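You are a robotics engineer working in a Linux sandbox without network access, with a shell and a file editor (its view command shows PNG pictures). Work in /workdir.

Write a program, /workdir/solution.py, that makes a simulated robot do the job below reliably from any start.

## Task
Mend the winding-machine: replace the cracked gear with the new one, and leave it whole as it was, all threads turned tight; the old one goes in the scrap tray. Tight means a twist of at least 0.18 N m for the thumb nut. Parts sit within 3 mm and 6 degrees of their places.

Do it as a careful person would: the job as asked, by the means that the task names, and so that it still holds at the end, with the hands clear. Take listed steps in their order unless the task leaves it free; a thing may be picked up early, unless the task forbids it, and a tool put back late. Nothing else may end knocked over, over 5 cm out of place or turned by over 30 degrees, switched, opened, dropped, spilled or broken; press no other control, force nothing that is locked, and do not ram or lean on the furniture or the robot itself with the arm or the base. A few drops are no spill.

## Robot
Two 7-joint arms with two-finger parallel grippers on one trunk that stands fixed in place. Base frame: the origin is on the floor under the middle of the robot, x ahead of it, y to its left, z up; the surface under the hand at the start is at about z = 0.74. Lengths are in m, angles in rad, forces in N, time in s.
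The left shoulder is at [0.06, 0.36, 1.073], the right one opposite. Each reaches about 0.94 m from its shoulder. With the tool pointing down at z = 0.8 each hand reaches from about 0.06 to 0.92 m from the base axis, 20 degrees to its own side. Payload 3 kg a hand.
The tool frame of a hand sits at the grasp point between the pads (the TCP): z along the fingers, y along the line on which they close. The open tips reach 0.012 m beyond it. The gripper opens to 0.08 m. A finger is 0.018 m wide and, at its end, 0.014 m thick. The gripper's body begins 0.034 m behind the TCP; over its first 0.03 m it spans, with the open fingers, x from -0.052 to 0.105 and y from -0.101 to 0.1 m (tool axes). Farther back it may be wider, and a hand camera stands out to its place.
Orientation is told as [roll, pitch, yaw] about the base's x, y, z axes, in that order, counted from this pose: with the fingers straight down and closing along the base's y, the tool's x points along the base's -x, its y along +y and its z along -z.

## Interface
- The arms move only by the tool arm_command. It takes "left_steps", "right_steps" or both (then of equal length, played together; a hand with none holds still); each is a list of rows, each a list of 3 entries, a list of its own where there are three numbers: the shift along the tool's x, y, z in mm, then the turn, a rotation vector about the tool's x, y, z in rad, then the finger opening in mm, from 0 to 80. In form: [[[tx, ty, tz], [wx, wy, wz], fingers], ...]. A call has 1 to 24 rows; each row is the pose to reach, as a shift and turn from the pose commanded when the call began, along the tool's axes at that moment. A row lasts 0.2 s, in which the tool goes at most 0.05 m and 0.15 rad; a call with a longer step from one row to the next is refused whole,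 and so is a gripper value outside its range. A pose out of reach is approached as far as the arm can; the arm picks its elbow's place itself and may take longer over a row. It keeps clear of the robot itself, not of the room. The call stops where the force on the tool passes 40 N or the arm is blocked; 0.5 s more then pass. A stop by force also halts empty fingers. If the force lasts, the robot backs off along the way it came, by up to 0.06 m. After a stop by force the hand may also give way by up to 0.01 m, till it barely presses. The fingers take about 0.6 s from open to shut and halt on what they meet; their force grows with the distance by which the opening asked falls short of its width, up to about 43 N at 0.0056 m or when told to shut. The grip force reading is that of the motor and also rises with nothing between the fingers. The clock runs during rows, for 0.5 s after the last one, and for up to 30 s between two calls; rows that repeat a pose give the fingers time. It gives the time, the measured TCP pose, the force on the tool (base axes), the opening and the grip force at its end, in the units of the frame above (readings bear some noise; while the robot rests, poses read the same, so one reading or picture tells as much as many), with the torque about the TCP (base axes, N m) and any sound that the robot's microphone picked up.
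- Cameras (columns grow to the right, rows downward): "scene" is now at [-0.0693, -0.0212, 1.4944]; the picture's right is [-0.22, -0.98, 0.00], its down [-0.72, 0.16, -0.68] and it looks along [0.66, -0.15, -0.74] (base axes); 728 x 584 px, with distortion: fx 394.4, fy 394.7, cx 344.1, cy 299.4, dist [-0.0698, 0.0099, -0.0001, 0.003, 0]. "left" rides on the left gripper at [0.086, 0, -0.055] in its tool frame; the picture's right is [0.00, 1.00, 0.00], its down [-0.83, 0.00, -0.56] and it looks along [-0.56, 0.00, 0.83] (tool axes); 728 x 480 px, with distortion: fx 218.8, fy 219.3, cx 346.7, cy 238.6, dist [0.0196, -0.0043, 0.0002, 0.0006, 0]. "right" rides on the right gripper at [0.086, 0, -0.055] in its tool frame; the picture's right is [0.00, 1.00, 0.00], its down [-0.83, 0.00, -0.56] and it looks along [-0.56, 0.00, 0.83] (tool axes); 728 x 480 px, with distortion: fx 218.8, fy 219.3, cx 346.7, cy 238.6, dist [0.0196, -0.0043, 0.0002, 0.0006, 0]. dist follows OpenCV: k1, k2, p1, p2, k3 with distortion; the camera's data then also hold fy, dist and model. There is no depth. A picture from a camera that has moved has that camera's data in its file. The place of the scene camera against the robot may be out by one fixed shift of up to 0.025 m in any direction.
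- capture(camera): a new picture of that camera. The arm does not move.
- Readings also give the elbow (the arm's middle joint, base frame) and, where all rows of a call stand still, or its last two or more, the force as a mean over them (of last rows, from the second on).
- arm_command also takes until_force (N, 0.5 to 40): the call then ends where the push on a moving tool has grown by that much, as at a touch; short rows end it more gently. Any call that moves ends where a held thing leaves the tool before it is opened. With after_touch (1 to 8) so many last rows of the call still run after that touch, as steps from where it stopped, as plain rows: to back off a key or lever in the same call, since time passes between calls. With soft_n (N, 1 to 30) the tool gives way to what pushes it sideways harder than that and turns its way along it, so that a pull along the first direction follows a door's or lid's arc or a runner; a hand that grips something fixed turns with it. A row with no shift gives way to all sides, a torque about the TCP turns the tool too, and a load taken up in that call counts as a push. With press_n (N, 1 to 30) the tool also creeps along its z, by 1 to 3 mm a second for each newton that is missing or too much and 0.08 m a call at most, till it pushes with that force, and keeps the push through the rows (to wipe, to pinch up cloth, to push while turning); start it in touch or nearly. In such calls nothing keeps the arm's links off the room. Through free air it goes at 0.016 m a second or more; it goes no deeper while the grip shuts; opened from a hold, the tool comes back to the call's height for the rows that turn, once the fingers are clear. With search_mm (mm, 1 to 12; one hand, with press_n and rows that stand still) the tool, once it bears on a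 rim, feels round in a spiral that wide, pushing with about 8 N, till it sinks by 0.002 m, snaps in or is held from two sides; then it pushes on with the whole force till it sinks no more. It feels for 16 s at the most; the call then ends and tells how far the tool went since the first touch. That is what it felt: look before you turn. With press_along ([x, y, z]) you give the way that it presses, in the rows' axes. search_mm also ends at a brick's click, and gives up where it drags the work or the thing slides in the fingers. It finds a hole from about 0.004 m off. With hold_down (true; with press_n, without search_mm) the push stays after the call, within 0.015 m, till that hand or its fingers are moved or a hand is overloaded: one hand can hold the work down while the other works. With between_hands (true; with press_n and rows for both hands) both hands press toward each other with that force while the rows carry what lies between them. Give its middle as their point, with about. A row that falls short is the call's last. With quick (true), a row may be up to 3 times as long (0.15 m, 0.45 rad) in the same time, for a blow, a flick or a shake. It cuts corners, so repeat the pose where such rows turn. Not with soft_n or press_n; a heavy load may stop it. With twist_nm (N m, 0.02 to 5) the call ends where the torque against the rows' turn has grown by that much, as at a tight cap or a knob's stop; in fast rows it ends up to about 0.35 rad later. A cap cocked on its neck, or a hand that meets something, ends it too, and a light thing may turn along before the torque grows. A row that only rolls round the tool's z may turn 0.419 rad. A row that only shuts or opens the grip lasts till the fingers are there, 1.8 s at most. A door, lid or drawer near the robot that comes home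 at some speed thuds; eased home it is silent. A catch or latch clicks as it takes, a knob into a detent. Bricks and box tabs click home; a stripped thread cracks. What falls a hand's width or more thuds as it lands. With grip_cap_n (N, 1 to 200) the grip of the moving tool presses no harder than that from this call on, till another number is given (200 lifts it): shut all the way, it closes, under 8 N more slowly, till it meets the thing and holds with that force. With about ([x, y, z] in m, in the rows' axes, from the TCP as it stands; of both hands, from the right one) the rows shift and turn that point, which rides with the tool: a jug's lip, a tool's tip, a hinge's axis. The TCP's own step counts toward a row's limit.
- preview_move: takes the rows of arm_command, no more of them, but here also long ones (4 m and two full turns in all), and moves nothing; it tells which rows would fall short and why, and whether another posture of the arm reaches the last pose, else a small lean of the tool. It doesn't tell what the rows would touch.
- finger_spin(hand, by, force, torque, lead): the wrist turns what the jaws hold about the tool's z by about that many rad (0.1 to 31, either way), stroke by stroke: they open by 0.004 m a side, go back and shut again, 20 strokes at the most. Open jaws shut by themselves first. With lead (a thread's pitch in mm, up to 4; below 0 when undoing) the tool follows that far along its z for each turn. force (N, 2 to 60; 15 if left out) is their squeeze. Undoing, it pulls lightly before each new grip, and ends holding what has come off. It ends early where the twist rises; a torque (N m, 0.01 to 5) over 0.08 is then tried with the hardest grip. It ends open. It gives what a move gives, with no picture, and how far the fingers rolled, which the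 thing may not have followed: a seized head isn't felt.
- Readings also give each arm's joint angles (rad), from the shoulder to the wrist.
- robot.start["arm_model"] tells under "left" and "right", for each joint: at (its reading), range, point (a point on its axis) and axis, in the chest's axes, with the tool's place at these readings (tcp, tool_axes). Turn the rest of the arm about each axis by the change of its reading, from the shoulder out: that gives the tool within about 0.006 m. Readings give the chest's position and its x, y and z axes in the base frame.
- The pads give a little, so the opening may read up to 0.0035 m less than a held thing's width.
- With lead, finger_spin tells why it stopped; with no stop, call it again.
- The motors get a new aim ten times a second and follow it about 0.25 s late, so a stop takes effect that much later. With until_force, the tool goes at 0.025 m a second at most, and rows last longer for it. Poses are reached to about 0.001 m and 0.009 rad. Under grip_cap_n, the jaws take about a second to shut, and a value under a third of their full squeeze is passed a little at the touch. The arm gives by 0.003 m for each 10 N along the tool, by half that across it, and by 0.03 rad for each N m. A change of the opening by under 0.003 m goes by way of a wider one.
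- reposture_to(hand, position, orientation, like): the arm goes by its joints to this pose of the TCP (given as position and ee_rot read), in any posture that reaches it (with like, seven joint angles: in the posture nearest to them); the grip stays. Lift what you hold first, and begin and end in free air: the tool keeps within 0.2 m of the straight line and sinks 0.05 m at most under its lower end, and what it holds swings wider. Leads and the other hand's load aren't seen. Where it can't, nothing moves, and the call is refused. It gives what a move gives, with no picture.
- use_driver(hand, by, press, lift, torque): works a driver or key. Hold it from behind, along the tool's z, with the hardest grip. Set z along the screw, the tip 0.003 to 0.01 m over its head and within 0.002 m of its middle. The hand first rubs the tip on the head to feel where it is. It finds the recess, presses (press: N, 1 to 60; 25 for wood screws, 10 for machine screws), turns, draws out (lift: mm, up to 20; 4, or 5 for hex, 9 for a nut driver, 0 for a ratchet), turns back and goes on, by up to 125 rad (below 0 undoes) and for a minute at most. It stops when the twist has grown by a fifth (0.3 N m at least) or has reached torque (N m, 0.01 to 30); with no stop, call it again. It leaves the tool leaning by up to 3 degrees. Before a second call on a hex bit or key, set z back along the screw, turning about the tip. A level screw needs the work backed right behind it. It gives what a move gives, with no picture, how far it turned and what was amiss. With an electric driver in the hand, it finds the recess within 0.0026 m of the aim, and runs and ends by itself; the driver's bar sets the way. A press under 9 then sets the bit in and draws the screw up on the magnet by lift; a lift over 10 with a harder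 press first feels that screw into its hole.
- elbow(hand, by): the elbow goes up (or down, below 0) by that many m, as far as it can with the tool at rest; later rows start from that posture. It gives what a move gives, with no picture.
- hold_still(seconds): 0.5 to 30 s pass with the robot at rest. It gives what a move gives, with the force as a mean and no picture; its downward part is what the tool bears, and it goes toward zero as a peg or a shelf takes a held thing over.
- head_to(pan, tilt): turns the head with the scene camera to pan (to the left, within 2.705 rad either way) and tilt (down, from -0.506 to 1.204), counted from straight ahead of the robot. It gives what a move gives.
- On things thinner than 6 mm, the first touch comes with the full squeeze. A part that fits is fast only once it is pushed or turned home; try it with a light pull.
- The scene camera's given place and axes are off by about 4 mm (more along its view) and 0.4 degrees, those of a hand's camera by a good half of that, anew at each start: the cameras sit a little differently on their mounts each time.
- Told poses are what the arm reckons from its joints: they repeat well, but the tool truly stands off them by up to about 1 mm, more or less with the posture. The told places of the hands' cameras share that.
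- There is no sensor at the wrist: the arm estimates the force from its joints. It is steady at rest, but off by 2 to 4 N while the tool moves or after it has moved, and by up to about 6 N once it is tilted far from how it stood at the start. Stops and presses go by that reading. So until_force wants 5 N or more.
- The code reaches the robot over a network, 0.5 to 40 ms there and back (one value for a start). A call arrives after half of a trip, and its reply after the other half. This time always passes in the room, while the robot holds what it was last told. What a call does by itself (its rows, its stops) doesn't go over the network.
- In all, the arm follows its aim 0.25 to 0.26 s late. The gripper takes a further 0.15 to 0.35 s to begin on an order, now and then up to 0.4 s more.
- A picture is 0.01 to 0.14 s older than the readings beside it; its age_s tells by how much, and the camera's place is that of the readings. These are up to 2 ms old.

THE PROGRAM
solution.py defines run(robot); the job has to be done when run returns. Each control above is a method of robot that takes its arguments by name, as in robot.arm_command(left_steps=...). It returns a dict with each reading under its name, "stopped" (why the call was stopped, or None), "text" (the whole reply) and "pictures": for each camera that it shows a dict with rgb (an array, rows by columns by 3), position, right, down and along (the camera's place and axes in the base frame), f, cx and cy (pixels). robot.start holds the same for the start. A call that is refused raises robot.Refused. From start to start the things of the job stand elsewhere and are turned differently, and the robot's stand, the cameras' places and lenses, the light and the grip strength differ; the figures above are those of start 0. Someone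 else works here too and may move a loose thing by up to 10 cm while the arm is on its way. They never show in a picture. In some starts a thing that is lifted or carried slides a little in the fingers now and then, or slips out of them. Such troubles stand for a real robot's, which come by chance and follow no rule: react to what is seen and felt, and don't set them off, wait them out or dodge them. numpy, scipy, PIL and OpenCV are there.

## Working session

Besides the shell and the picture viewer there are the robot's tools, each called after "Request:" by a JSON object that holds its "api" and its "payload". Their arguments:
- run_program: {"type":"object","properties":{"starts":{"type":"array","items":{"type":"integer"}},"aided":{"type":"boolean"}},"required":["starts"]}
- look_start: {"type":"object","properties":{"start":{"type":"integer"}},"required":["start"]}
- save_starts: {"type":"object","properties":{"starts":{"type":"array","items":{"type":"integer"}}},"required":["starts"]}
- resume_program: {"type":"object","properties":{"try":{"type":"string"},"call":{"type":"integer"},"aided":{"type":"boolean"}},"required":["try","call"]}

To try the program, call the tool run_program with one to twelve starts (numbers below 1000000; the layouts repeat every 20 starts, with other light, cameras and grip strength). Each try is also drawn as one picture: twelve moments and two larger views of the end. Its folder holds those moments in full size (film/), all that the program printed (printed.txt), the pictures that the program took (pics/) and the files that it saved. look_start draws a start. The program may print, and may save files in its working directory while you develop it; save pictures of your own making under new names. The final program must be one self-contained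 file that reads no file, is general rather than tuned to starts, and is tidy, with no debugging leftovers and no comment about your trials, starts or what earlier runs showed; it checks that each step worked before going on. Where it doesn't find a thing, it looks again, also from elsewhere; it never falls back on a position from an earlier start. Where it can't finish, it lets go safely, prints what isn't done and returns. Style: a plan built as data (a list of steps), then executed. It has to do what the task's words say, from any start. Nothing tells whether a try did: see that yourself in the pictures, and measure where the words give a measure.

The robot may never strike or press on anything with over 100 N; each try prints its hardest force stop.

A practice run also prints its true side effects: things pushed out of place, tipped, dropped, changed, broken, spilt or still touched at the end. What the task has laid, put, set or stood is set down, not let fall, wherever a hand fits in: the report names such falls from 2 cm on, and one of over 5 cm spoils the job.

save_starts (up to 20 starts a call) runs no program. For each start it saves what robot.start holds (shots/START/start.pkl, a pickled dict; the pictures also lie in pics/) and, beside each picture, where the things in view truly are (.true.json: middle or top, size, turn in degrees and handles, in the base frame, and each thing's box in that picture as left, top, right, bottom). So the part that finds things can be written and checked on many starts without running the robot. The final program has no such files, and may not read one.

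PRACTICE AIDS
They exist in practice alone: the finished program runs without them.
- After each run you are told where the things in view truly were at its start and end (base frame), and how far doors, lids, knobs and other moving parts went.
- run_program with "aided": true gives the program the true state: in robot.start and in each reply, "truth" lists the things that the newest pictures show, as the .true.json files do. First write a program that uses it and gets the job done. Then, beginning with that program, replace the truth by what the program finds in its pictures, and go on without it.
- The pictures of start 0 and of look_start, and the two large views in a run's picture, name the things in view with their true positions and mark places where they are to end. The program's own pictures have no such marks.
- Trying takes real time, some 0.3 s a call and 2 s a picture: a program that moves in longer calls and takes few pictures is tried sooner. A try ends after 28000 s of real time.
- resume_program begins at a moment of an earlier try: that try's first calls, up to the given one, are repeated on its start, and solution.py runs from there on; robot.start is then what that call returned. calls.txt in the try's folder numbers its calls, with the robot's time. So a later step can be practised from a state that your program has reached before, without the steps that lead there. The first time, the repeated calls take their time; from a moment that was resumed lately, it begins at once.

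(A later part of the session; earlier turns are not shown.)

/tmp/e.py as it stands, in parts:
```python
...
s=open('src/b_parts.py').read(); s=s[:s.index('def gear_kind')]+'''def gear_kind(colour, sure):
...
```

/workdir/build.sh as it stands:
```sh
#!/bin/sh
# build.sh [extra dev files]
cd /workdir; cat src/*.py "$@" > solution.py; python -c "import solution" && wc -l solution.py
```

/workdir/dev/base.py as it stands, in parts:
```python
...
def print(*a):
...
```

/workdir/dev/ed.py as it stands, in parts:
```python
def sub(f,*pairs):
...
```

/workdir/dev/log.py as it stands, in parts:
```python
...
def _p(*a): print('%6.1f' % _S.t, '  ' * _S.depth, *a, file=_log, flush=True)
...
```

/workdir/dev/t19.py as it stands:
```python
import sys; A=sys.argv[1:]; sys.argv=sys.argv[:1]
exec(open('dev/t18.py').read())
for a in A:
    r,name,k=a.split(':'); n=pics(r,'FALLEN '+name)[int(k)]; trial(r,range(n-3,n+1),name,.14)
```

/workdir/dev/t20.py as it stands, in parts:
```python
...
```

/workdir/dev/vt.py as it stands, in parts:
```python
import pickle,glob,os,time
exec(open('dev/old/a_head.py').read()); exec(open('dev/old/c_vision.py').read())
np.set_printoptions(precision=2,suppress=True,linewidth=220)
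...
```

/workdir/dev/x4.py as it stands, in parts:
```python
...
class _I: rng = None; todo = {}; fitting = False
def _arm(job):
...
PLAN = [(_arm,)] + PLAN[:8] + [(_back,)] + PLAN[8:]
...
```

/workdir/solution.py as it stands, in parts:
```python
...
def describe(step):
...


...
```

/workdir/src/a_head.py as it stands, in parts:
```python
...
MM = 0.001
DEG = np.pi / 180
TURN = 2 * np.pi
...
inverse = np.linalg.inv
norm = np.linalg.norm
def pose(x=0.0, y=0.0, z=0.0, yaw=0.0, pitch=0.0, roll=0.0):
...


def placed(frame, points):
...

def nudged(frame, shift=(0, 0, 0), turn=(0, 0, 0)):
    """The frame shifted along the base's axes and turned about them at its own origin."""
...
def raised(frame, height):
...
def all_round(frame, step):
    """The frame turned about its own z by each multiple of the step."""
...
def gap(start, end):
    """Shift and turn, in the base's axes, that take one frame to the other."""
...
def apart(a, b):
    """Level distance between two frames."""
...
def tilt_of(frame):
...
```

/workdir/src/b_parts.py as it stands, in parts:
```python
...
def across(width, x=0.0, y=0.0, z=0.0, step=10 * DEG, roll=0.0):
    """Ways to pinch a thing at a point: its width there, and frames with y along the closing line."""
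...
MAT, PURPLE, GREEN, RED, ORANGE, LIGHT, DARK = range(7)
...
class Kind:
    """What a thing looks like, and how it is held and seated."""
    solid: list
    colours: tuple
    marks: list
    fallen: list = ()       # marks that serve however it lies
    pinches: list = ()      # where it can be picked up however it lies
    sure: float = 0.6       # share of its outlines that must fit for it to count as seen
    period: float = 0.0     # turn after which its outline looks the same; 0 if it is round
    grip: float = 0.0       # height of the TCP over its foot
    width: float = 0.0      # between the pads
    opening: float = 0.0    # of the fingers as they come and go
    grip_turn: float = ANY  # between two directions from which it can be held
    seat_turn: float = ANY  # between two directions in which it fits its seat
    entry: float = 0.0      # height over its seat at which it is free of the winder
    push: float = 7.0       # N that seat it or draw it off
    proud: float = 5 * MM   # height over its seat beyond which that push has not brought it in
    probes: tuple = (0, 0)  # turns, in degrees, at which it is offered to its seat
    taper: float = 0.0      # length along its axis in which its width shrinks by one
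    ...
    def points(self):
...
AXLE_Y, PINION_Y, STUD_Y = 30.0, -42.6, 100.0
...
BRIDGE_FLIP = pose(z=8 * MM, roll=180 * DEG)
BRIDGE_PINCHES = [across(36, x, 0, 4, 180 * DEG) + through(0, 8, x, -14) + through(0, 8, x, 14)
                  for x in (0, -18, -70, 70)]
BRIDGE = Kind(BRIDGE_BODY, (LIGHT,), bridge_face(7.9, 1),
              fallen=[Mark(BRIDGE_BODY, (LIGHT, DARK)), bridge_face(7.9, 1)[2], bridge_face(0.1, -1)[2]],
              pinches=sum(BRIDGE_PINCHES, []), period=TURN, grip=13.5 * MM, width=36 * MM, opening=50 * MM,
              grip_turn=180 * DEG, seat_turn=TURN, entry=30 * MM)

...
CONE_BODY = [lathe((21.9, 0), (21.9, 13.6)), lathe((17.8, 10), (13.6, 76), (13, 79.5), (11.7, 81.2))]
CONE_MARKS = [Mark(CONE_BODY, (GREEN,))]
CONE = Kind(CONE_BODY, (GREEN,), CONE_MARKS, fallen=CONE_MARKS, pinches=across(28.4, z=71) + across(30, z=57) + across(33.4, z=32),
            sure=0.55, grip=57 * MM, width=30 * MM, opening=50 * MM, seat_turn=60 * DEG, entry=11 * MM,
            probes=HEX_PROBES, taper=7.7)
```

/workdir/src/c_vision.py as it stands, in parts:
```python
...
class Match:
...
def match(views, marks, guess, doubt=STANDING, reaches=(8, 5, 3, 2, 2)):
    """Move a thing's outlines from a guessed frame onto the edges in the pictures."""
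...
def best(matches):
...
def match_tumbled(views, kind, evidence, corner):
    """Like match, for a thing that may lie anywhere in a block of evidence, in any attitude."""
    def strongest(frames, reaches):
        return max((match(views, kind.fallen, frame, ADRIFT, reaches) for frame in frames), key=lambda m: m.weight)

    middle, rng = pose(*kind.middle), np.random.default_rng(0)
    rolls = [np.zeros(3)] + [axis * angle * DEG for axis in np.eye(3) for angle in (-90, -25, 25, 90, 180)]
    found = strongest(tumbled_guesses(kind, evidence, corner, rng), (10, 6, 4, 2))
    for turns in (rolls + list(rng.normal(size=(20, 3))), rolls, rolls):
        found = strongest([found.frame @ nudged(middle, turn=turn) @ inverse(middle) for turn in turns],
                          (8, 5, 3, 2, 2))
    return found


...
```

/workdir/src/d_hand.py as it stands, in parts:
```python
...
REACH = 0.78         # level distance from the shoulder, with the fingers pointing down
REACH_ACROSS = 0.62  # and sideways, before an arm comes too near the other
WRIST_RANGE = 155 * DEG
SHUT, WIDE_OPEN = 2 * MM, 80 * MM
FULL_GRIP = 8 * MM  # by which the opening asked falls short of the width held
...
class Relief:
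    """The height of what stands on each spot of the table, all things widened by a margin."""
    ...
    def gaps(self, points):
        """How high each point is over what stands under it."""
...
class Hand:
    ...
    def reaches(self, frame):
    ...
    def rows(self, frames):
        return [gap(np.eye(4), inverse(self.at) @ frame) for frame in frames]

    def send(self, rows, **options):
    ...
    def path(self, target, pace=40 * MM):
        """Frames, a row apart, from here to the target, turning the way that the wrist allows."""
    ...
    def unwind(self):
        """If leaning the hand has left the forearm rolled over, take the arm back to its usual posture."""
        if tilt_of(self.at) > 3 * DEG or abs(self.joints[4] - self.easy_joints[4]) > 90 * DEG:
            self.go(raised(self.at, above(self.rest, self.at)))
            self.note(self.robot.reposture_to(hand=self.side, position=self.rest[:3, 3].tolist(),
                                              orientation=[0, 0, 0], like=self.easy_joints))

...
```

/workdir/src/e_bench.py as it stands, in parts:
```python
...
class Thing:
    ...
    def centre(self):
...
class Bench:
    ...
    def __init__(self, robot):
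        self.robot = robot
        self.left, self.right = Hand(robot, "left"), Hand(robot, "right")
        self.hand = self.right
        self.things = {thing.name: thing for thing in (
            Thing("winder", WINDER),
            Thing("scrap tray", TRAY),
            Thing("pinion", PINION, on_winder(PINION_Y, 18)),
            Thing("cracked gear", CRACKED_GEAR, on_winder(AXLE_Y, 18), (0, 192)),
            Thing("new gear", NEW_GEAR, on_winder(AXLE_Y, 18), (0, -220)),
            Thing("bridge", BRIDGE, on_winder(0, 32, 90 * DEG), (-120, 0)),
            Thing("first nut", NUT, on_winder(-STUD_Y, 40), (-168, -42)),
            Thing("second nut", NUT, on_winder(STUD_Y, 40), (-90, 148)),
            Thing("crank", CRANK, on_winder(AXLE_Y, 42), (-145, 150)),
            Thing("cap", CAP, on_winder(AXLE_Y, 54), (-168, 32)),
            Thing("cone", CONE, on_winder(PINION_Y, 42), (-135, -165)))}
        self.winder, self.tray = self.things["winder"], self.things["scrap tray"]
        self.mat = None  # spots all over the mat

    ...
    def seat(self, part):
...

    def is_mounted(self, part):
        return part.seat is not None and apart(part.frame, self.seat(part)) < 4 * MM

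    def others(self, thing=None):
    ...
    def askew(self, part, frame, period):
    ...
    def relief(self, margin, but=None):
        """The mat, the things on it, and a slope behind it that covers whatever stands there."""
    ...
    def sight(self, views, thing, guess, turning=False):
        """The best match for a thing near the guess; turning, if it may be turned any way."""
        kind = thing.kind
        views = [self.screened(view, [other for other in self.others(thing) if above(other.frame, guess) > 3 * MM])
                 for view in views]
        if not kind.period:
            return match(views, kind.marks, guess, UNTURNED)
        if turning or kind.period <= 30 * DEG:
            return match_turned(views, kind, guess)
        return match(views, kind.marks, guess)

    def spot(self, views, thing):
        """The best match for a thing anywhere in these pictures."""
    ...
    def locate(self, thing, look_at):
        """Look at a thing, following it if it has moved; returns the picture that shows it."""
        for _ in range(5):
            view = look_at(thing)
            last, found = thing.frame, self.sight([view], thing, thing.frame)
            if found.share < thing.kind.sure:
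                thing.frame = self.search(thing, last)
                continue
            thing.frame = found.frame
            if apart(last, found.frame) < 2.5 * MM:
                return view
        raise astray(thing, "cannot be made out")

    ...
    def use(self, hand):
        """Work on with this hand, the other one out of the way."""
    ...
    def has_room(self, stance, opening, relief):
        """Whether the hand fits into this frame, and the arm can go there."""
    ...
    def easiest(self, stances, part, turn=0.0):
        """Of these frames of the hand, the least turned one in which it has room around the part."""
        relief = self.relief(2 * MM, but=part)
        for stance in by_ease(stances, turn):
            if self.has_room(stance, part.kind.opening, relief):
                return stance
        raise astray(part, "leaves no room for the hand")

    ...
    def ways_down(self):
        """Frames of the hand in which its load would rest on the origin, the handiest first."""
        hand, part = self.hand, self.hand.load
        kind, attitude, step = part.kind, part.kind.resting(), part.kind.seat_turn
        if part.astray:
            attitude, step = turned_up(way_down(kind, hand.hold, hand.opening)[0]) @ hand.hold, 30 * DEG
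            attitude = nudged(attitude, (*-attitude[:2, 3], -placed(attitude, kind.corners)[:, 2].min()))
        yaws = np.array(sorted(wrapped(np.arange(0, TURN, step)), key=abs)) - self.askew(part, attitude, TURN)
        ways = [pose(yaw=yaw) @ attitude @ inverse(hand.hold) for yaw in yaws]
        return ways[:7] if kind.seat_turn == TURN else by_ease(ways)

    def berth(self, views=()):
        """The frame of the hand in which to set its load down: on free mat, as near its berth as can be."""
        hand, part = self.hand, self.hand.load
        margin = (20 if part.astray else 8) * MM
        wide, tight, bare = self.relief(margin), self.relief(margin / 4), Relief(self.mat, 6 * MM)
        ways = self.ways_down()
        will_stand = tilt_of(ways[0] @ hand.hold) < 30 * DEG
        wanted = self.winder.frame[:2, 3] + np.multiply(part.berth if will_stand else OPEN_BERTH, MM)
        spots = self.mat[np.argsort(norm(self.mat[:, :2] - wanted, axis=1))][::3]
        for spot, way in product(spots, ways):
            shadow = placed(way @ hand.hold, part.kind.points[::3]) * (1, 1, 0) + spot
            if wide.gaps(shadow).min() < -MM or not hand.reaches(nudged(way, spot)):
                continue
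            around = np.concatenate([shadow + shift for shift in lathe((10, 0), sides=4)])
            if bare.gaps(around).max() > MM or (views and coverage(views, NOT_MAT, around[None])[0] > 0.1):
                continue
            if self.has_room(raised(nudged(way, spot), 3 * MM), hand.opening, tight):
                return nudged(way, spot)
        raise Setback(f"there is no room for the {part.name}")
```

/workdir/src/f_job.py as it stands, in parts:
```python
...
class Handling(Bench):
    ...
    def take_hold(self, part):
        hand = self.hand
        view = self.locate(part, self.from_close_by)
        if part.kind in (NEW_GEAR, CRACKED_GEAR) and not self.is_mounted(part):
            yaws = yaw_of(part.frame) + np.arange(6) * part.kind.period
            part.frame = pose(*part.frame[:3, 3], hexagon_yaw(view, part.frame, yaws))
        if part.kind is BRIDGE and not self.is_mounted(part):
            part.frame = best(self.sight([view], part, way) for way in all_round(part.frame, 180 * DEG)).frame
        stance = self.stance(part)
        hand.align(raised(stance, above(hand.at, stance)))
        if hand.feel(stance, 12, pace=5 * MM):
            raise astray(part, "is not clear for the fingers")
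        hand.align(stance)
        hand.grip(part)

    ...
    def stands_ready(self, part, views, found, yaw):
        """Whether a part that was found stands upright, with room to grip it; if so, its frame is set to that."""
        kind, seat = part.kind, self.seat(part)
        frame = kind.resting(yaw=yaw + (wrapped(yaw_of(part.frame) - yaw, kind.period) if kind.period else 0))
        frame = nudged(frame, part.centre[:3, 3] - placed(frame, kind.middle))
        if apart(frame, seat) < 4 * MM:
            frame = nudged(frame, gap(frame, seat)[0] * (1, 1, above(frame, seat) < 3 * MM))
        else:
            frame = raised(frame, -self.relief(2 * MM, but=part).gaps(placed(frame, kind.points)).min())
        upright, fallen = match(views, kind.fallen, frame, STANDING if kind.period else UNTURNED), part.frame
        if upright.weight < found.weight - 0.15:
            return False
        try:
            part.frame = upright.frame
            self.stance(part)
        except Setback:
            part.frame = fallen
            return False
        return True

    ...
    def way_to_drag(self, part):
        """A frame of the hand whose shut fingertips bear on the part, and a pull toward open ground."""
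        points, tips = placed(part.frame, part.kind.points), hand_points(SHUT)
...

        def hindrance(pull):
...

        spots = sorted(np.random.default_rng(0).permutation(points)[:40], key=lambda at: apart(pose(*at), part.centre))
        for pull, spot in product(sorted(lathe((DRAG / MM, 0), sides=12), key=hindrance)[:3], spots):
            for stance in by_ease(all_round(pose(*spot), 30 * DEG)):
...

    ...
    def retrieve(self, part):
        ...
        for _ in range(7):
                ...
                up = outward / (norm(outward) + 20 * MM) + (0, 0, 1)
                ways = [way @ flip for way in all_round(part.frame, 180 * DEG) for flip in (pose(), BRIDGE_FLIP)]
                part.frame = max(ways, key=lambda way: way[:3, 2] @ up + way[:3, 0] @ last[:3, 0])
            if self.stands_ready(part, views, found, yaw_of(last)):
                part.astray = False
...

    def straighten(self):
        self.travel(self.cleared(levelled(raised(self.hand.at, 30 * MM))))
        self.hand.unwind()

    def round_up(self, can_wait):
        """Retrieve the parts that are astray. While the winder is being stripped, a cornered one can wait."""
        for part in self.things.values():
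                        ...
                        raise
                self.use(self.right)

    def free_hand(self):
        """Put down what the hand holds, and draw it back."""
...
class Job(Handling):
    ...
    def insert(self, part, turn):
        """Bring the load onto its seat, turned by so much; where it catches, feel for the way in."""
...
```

```bash
cd /workdir; cat dev/ed.py; cat > /tmp/ed1.py <<'E'
import sys; sys.path.insert(0,'dev')
from ed import *
sub('b_parts.py',
'''    period: float = 0.0     # turn after which its outline looks the same; 0 if it is round
''','''    period: float = 0.0     # turn after which its outline looks the same; 0 if it is round
    twins: list = ()        # frames, from its own, in which it looks nearly the same
''',
'''BRIDGE_PINCHES = [''','''BRIDGE_TWINS = [pose(x * MM, yaw=180 * DEG) for x in (0, AXLE_Y + PINION_Y)]
BRIDGE_PINCHES = [''',
'''              pinches=sum(BRIDGE_PINCHES, []), period=TURN, grip=13.5 * MM, width=36 * MM, opening=50 * MM,
              grip_turn=180 * DEG, seat_turn=TURN, entry=30 * MM)''',
'''              pinches=sum(BRIDGE_PINCHES, []), period=TURN, twins=BRIDGE_TWINS, grip=13.5 * MM, width=36 * MM,
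              opening=50 * MM, grip_turn=180 * DEG, seat_turn=TURN, entry=30 * MM)''',
'''CONE = Kind(CONE_BODY, (GREEN,), CONE_MARKS, fallen=CONE_MARKS, pinches=across(28.4, z=71) + across(30, z=57) + across(33.4, z=32),
            sure''','''CONE = Kind(CONE_BODY, (GREEN,), CONE_MARKS, fallen=CONE_MARKS,
            pinches=across(28.4, z=71) + across(30, z=57) + across(33.4, z=32),
            sure''')
sub('c_vision.py',
'''        found = strongest([found.frame @ nudged(middle, turn=turn) @ inverse(middle) for turn in turns],
                          (8, 5, 3, 2, 2))
''','''        moves = [nudged(middle, turn=turn) @ inverse(middle) for turn in turns] + list(kind.twins)
        found = strongest([found.frame @ move for move in moves], (8, 5, 3, 2, 2))
''')
sub('d_hand.py',
'''REACH_ACROSS = 0.62  # and sideways, before an arm comes too near the other
''','''REACH_ACROSS = 0.62  # and sideways, before an arm comes too near the other
REACH_IN = 0.305     # and inward, before the elbow is folded right up
''',
'''        return [gap(np.eye(4), inverse(self.at) @ frame) for frame in frames]
''','''        """Shifts and turns from here to these frames; the turns count on past half a turn."""
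        rows, last = [], np.zeros(3)
        for frame in frames:
            shift, turn = gap(np.eye(4), inverse(self.at) @ frame)
            last = turn * (1 - TURN / norm(turn)) if norm(turn - last) > 4 else turn
            rows.append((shift, last))
        return rows
''',
'''        """If leaning the hand has left the forearm rolled over, take the arm back to its usual posture."""
        if tilt_of(self.at) > 3 * DEG or abs(self.joints[4] - self.easy_joints[4]) > 90 * DEG:
''','''        """If the elbow has wandered or the forearm rolled over, take the arm back to its usual posture."""
        if tilt_of(self.at) > 3 * DEG or abs(np.subtract(self.joints, self.easy_joints)[:5:2]).max() > 65 * DEG:
''')
sub('e_bench.py',
'''    def is_mounted(self, part):
        return part.seat is not None and apart(part.frame, self.seat(part)) < 4 * MM
''','''    def is_mounted(self, part, frame=None):
        return part.seat is not None and apart(part.frame if frame is None else frame, self.seat(part)) < 4 * MM
''',
'''        return match(views, kind.marks, guess)

''','''        found = match(views, kind.marks, guess)
        twins = () if self.is_mounted(thing, guess) else kind.twins
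        return best([found] + [match(views, kind.marks, found.frame @ twin) for twin in twins])

''',
'''            if apart(last, found.frame) < 2.5 * MM:
''','''            if apart(last, found.frame) < 2.5 * MM and last[:3, 0] @ found.frame[:3, 0] > 0:
''',
'''        relief = self.relief(2 * MM, but=part)
        for stance in by_ease''','''        relief = self.relief((4 if part.astray else 2) * MM, but=part)
        for stance in by_ease''',
'''- self.askew(part, attitude, TURN)''','''- self.askew(part, attitude, 180 * DEG)''',
'''        hand, part = self.hand, self.hand.load
        margin = (20 if part.astray else 8) * MM
        wide, tight, bare = self.relief(margin), self.relief(margin / 4), Relief(self.mat, 6 * MM)
        ways = self.ways_down()
        will_stand = tilt_of(ways[0] @ hand.hold) < 30 * DEG
''','''        hand, part, ways = self.hand, self.hand.load, self.ways_down()
        will_stand = tilt_of(ways[0] @ hand.hold) < 30 * DEG
        wide, tight, bare = self.relief((10 if will_stand else 20) * MM), self.relief(6 * MM), Relief(self.mat, 6 * MM)
''',
'''            shadow = placed(way @ hand.hold, part.kind.points[::3]) * (1, 1, 0) + spot
            if wide.gaps(shadow).min() < -MM or not hand.reaches(nudged(way, spot)):
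                continue
''','''            stance, shadow = nudged(way, spot), placed(way @ hand.hold, part.kind.points[::3]) * (1, 1, 0) + spot
            if wide.gaps(shadow).min() < -MM or not hand.reaches(stance) or apart(hand.shoulder, stance) < REACH_IN:
                continue
''',
'''            if self.has_room(raised(nudged(way, spot), 3 * MM), hand.opening, tight):
                return nudged(way, spot)
''','''            if self.has_room(raised(stance, 3 * MM), hand.opening, tight):
                return stance
''',
'(-120, 0)','(-124, 0)','(-168, -42)','(-170, -38)','(-168, 32)','(-170, 32)','(-135, -165)','(-120, -168)')
sub('f_job.py',
'''        if part.kind is BRIDGE and not self.is_mounted(part):
            part.frame = best(self.sight([view], part, way) for way in all_round(part.frame, 180 * DEG)).frame
''','',
'''                ways = [way @ flip for way in all_round(part.frame, 180 * DEG) for flip in (pose(), BRIDGE_FLIP)]
                part.frame = max(ways, key=lambda way: way[:3, 2] @ up + way[:3, 0] @ last[:3, 0])
''','''                part.frame = max((part.frame, part.frame @ BRIDGE_FLIP), key=lambda way: way[:3, 2] @ up)
''',
'''        if apart(frame, seat) < 4 * MM:
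''','''        if self.is_mounted(part, frame):
''',
'''        spots = sorted(np.random.default_rng(0).permutation(points)[:40], key=lambda at: apart(pose(*at), part.centre))
''','''        spots = np.random.default_rng(0).permutation(points)[:120]
        spots = spots[np.argsort(norm(spots[:, :2] - part.centre[:2, 3], axis=1) - 4 * spots[:, 2])[:40]]
''',
'''                        raise
                self.use(self.right)
''','''                        raise
                self.hand.unwind()
                self.use(self.right)
''')
E
python /tmp/ed1.py && ./build.sh && python dev/t20.py; cat dev/t18.py
```

```text
def sub(f,*pairs):
    f='/workdir/src/'+f; s=open(f).read()
    for a,b in zip(pairs[::2],pairs[1::2]):
        assert s.count(a)==1,(s.count(a),a)
        s=s.replace(a,b)
    open(f,'w').write(s)
def span(f,a,b,new):
    f='/workdir/src/'+f; s=open(f).read(); assert s.count(a)==1,(s.count(a),a); i=s.index(a); j=s.index(b,i+1)
    open(f,'w').write(s[:i]+new+s[j:])
1638 solution.py
cone [-135. -149.    0.] yaw -0 -> -0, again -0 0.0s
cap [-170.   31.    0.] yaw -0 -> -0, again -0 0.0s
crank [-146.  151.    1.] yaw -30 -> -30, again -30 0.0s
first nut [-171.  -37.    0.] yaw -0 -> -30, again 15 0.0s
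second nut [-90. 147.   0.] yaw -0 -> -0, again -0 0.0s
bridge [-126.    3.    0.] yaw 90 -> 90, again 90 0.0s
cone [-119. -169.    0.] yaw -0 -> -0, again -0 0.0s
cap [-170.   31.    0.] yaw -0 -> -0, again -0 0.0s
crank [-146.  151.    1.] yaw -30 -> -30, again -30 0.0s
first nut [-171.  -37.    0.] yaw -0 -> -0, again -0 0.0s
second nut [-90. 147.   0.] yaw -0 -> -0, again -0 0.0s
bridge [-123.   -1.    0.] yaw 90 -> 90, again 90 0.0s
exec(open('dev/v4.py').read())
import time,sys,os
Hand.can_go=lambda s,t: not -135<yaw_of(t)/DEG<-70
def trial(r,ns,name,span,centre=None):
    V=[P(r,n) for n in ns]; b=B(V[0]); part=b.things[name]
    T=[t for v in V for t in v.p['truth'] if t['name']==NAMES.get(name,name) and 'centre' in t]
    if not T or T[-1]['centre'][2]<.7: return
    mid=np.mean([v.p['at'][:3,3] for v in V],0) if centre is None else centre
    t=min(T[::-1],key=lambda t:round(norm(np.array(t['centre'])[:2]-mid[:2]),1) if 'nut' in name else 0)
    part.frame=pose(*mid); m=b.spot_fallen(V,part,span); part.frame=m.frame; part.astray=True
    ok=b.stands_ready(part,V,m,0); s='%s %s tilt %.0f/%d sh %.2f stands %s'%(r[4:],name,tilt_of(m.frame)/DEG,t['tilt'],m.share,ok)
    if ok: s+=' z %.1f'%(above(part.frame,b.winder.frame)*1000)
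    else:
        t0=time.time(); o=b.handiest_pinch(part); k=0
        try: d=b.way_to_drag(part); s+=' DRAG at %s y%.0f pull %s'%(np.round(gap(part.centre,d[0])[0]*1000).astype(int),yaw_of(d[0])/DEG,np.round(d[1][:2]*1000).astype(int))
        except Cornered: s+=' NO DRAG'
        if not o: print(s,'NO PINCH %.0fs'%(time.time()-t0),np.round(gap(b.winder.frame,part.centre)[0]*1000)); return
        st,w,hold,op=o
        up,c=way_down(part.kind,hold,op); h=b.hand; h.load,h.hold,h.opening,h.grasp=part,hold,op,w
        e=b.berth(); E=lambda f:np.round(Rotation.from_matrix(f[:3,:3]).as_euler('xyz')/DEG).astype(int)
        s+=' #%d w%.0f o%.0f tcp%s pick%s place%s resid %.0f at %s %.0fs'%(k,w*1000,op*1000,np.round(inverse(hold)[:3,3]*1000).astype(int),E(st),E(e),tilt_of(e@hold)/DEG,np.round((e@hold-b.winder.frame)[:3,3]*1000).astype(int),time.time()-t0)
    print(s,flush=True)
if 'real' in sys.argv:
    trial('013_start26',[28,29,30,31,32,33],'second nut',.14,[.537,.036,.76])
    trial('013_start32',[36,37,38,39,40],'bridge',.14,[.52,-.15,.76])
    trial('013_start34',[40,41,42,43],'cracked gear',.14,[.71,.15,.76])
for name in sys.argv[1:]:
    for d in sorted(glob.glob('runs/014_*')):
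        r=os.path.basename(d); ns=pics(r,'X near %s'%name)
        if len(ns)==4: trial(r,ns,name,.14)
```

```bash
cd /workdir; sed -n 1,40p dev/v4.py | cut -c1-220; (python dev/t19.py 018_start155:bridge:6 018_start155:bridge:10 018_start155:bridge:2 018_start149:bridge:0 & python dev/t19.py 018_start147:bridge:2 018_start147:bridge:15 018_start147:bridge:1 018_start149:bridge:9; wait)
```

```text
exec(open('dev/v3.py').read())
NAMES = {'winder': 'winder base', 'new gear': 'gear', 'bridge': 'gear bridge', 'first nut': 'thumb nut', 'second nut': 'thumb nut', 'cap': 'axle cap', 'cone': 'winding cone'}
def crop(v,c,r=.03,n=180,lines=()):
    im=cv2.imread(v.file) if hasattr(v,'file') else v.p['rgb'][:,:,::-1].copy()
    u=v.pixels(np.array(c)); h=r*219/max(placed(inverse(v.camera),c)[2],.03); k=n/(2*h)
    M=np.array([[-k,0,n/2+k*u[0]],[0,-k,n/2+k*u[1]]]); im=cv2.warpAffine(im,M,(n,n),flags=cv2.INTER_CUBIC)
    for pts in lines:
        for q in v.pixels(pts)@M[:,:2].T+M[:,2]: cv2.circle(im,(int(round(q[0])),int(round(q[1]))),0,(0,255,255),-1)
    return im
start147 bridge tilt 180/0 sh 0.80 stands False DRAG at [ 3  7 14] y-0 pull [25  0] #0 w36 o50 tcp[-2  0 -6] pick[ 0 12  0] place[-30   6  86] resid 150 at [-137  303   25] 1s
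start147 bridge tilt 180/0 sh 0.82 stands False DRAG at [-3 -7 14] y-0 pull [25  0] #0 w36 o50 tcp[ 2  0 -6] pick[   0  -12 -180] place[ -30   -6 -147] resid 150 at [ -83 -217   25] 4s
start147 bridge tilt 0/0 sh 0.86 stands False DRAG at [  7 -18  14] y-0 pull [-12  22] #0 w36 o50 tcp[72  0 14] pick[ 0 12 92] place[ 0 12 90] resid 0 at [-123   -1    0] 1s
start155 bridge tilt 129/50 sh 0.90 stands False DRAG at [10  6 26] y-0 pull [-25   0] NO PINCH 1s [-70.  -0.  16.]
start155 bridge tilt 48/48 sh 0.88 stands False DRAG at [11  3 26] y-0 pull [-25   0] NO PINCH 2s [-70.  -0.  16.]
start155 bridge tilt 180/0 sh 0.92 stands False DRAG at [ 7 -3 14] y-0 pull [-12  22] NO PINCH 2s [-106.   -9.    4.]
start149 bridge tilt 142/38 sh 0.94 stands False DRAG at [ 3 -3 24] y-0 pull [-25   0] NO PINCH 0s [-74.   1.  14.]
start149 bridge tilt 179/0 sh 0.86 stands False DRAG at [ 3  7 14] y120 pull [25  0] #0 w36 o50 tcp[-2  0 -6] pick[ 1 12  1] place[-30   6  86] resid 150 at [-106  299   25] 1s
```

```bash
cd /workdir; cat > dev/x4b.py <<'E'
def _arm2(job):
    _arm(job); r = _I.rng
    _I.todo = {('bridge', False): r.uniform(0.3, 0.6), ('bridge', True): r.uniform(0.25, 0.6), ('cap', False): r.uniform(0, .5), ('first nut', False): r.uniform(0, .5)}
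    _p('X plan', _I.todo)
PLAN[0] = (_arm2,)
PLAN[:] = [s for s in PLAN[:12] if 'gear' not in ' '.join(s[1:])] + PLAN[-1:]
LIMIT = 1250
E
./build.sh dev/log.py dev/x4.py dev/x4b.py; cd /tmp; python -c "
exec(open('/workdir/solution.py').read()); print([describe(s) for s in PLAN])"
```

```text
1770 solution.py
[' arm2', 'survey', 'take off cone', 'take off cap', 'take off crank', 'take off first nut', 'take off second nut', 'take off bridge', ' back', 'fit bridge', 'withdraw']
```

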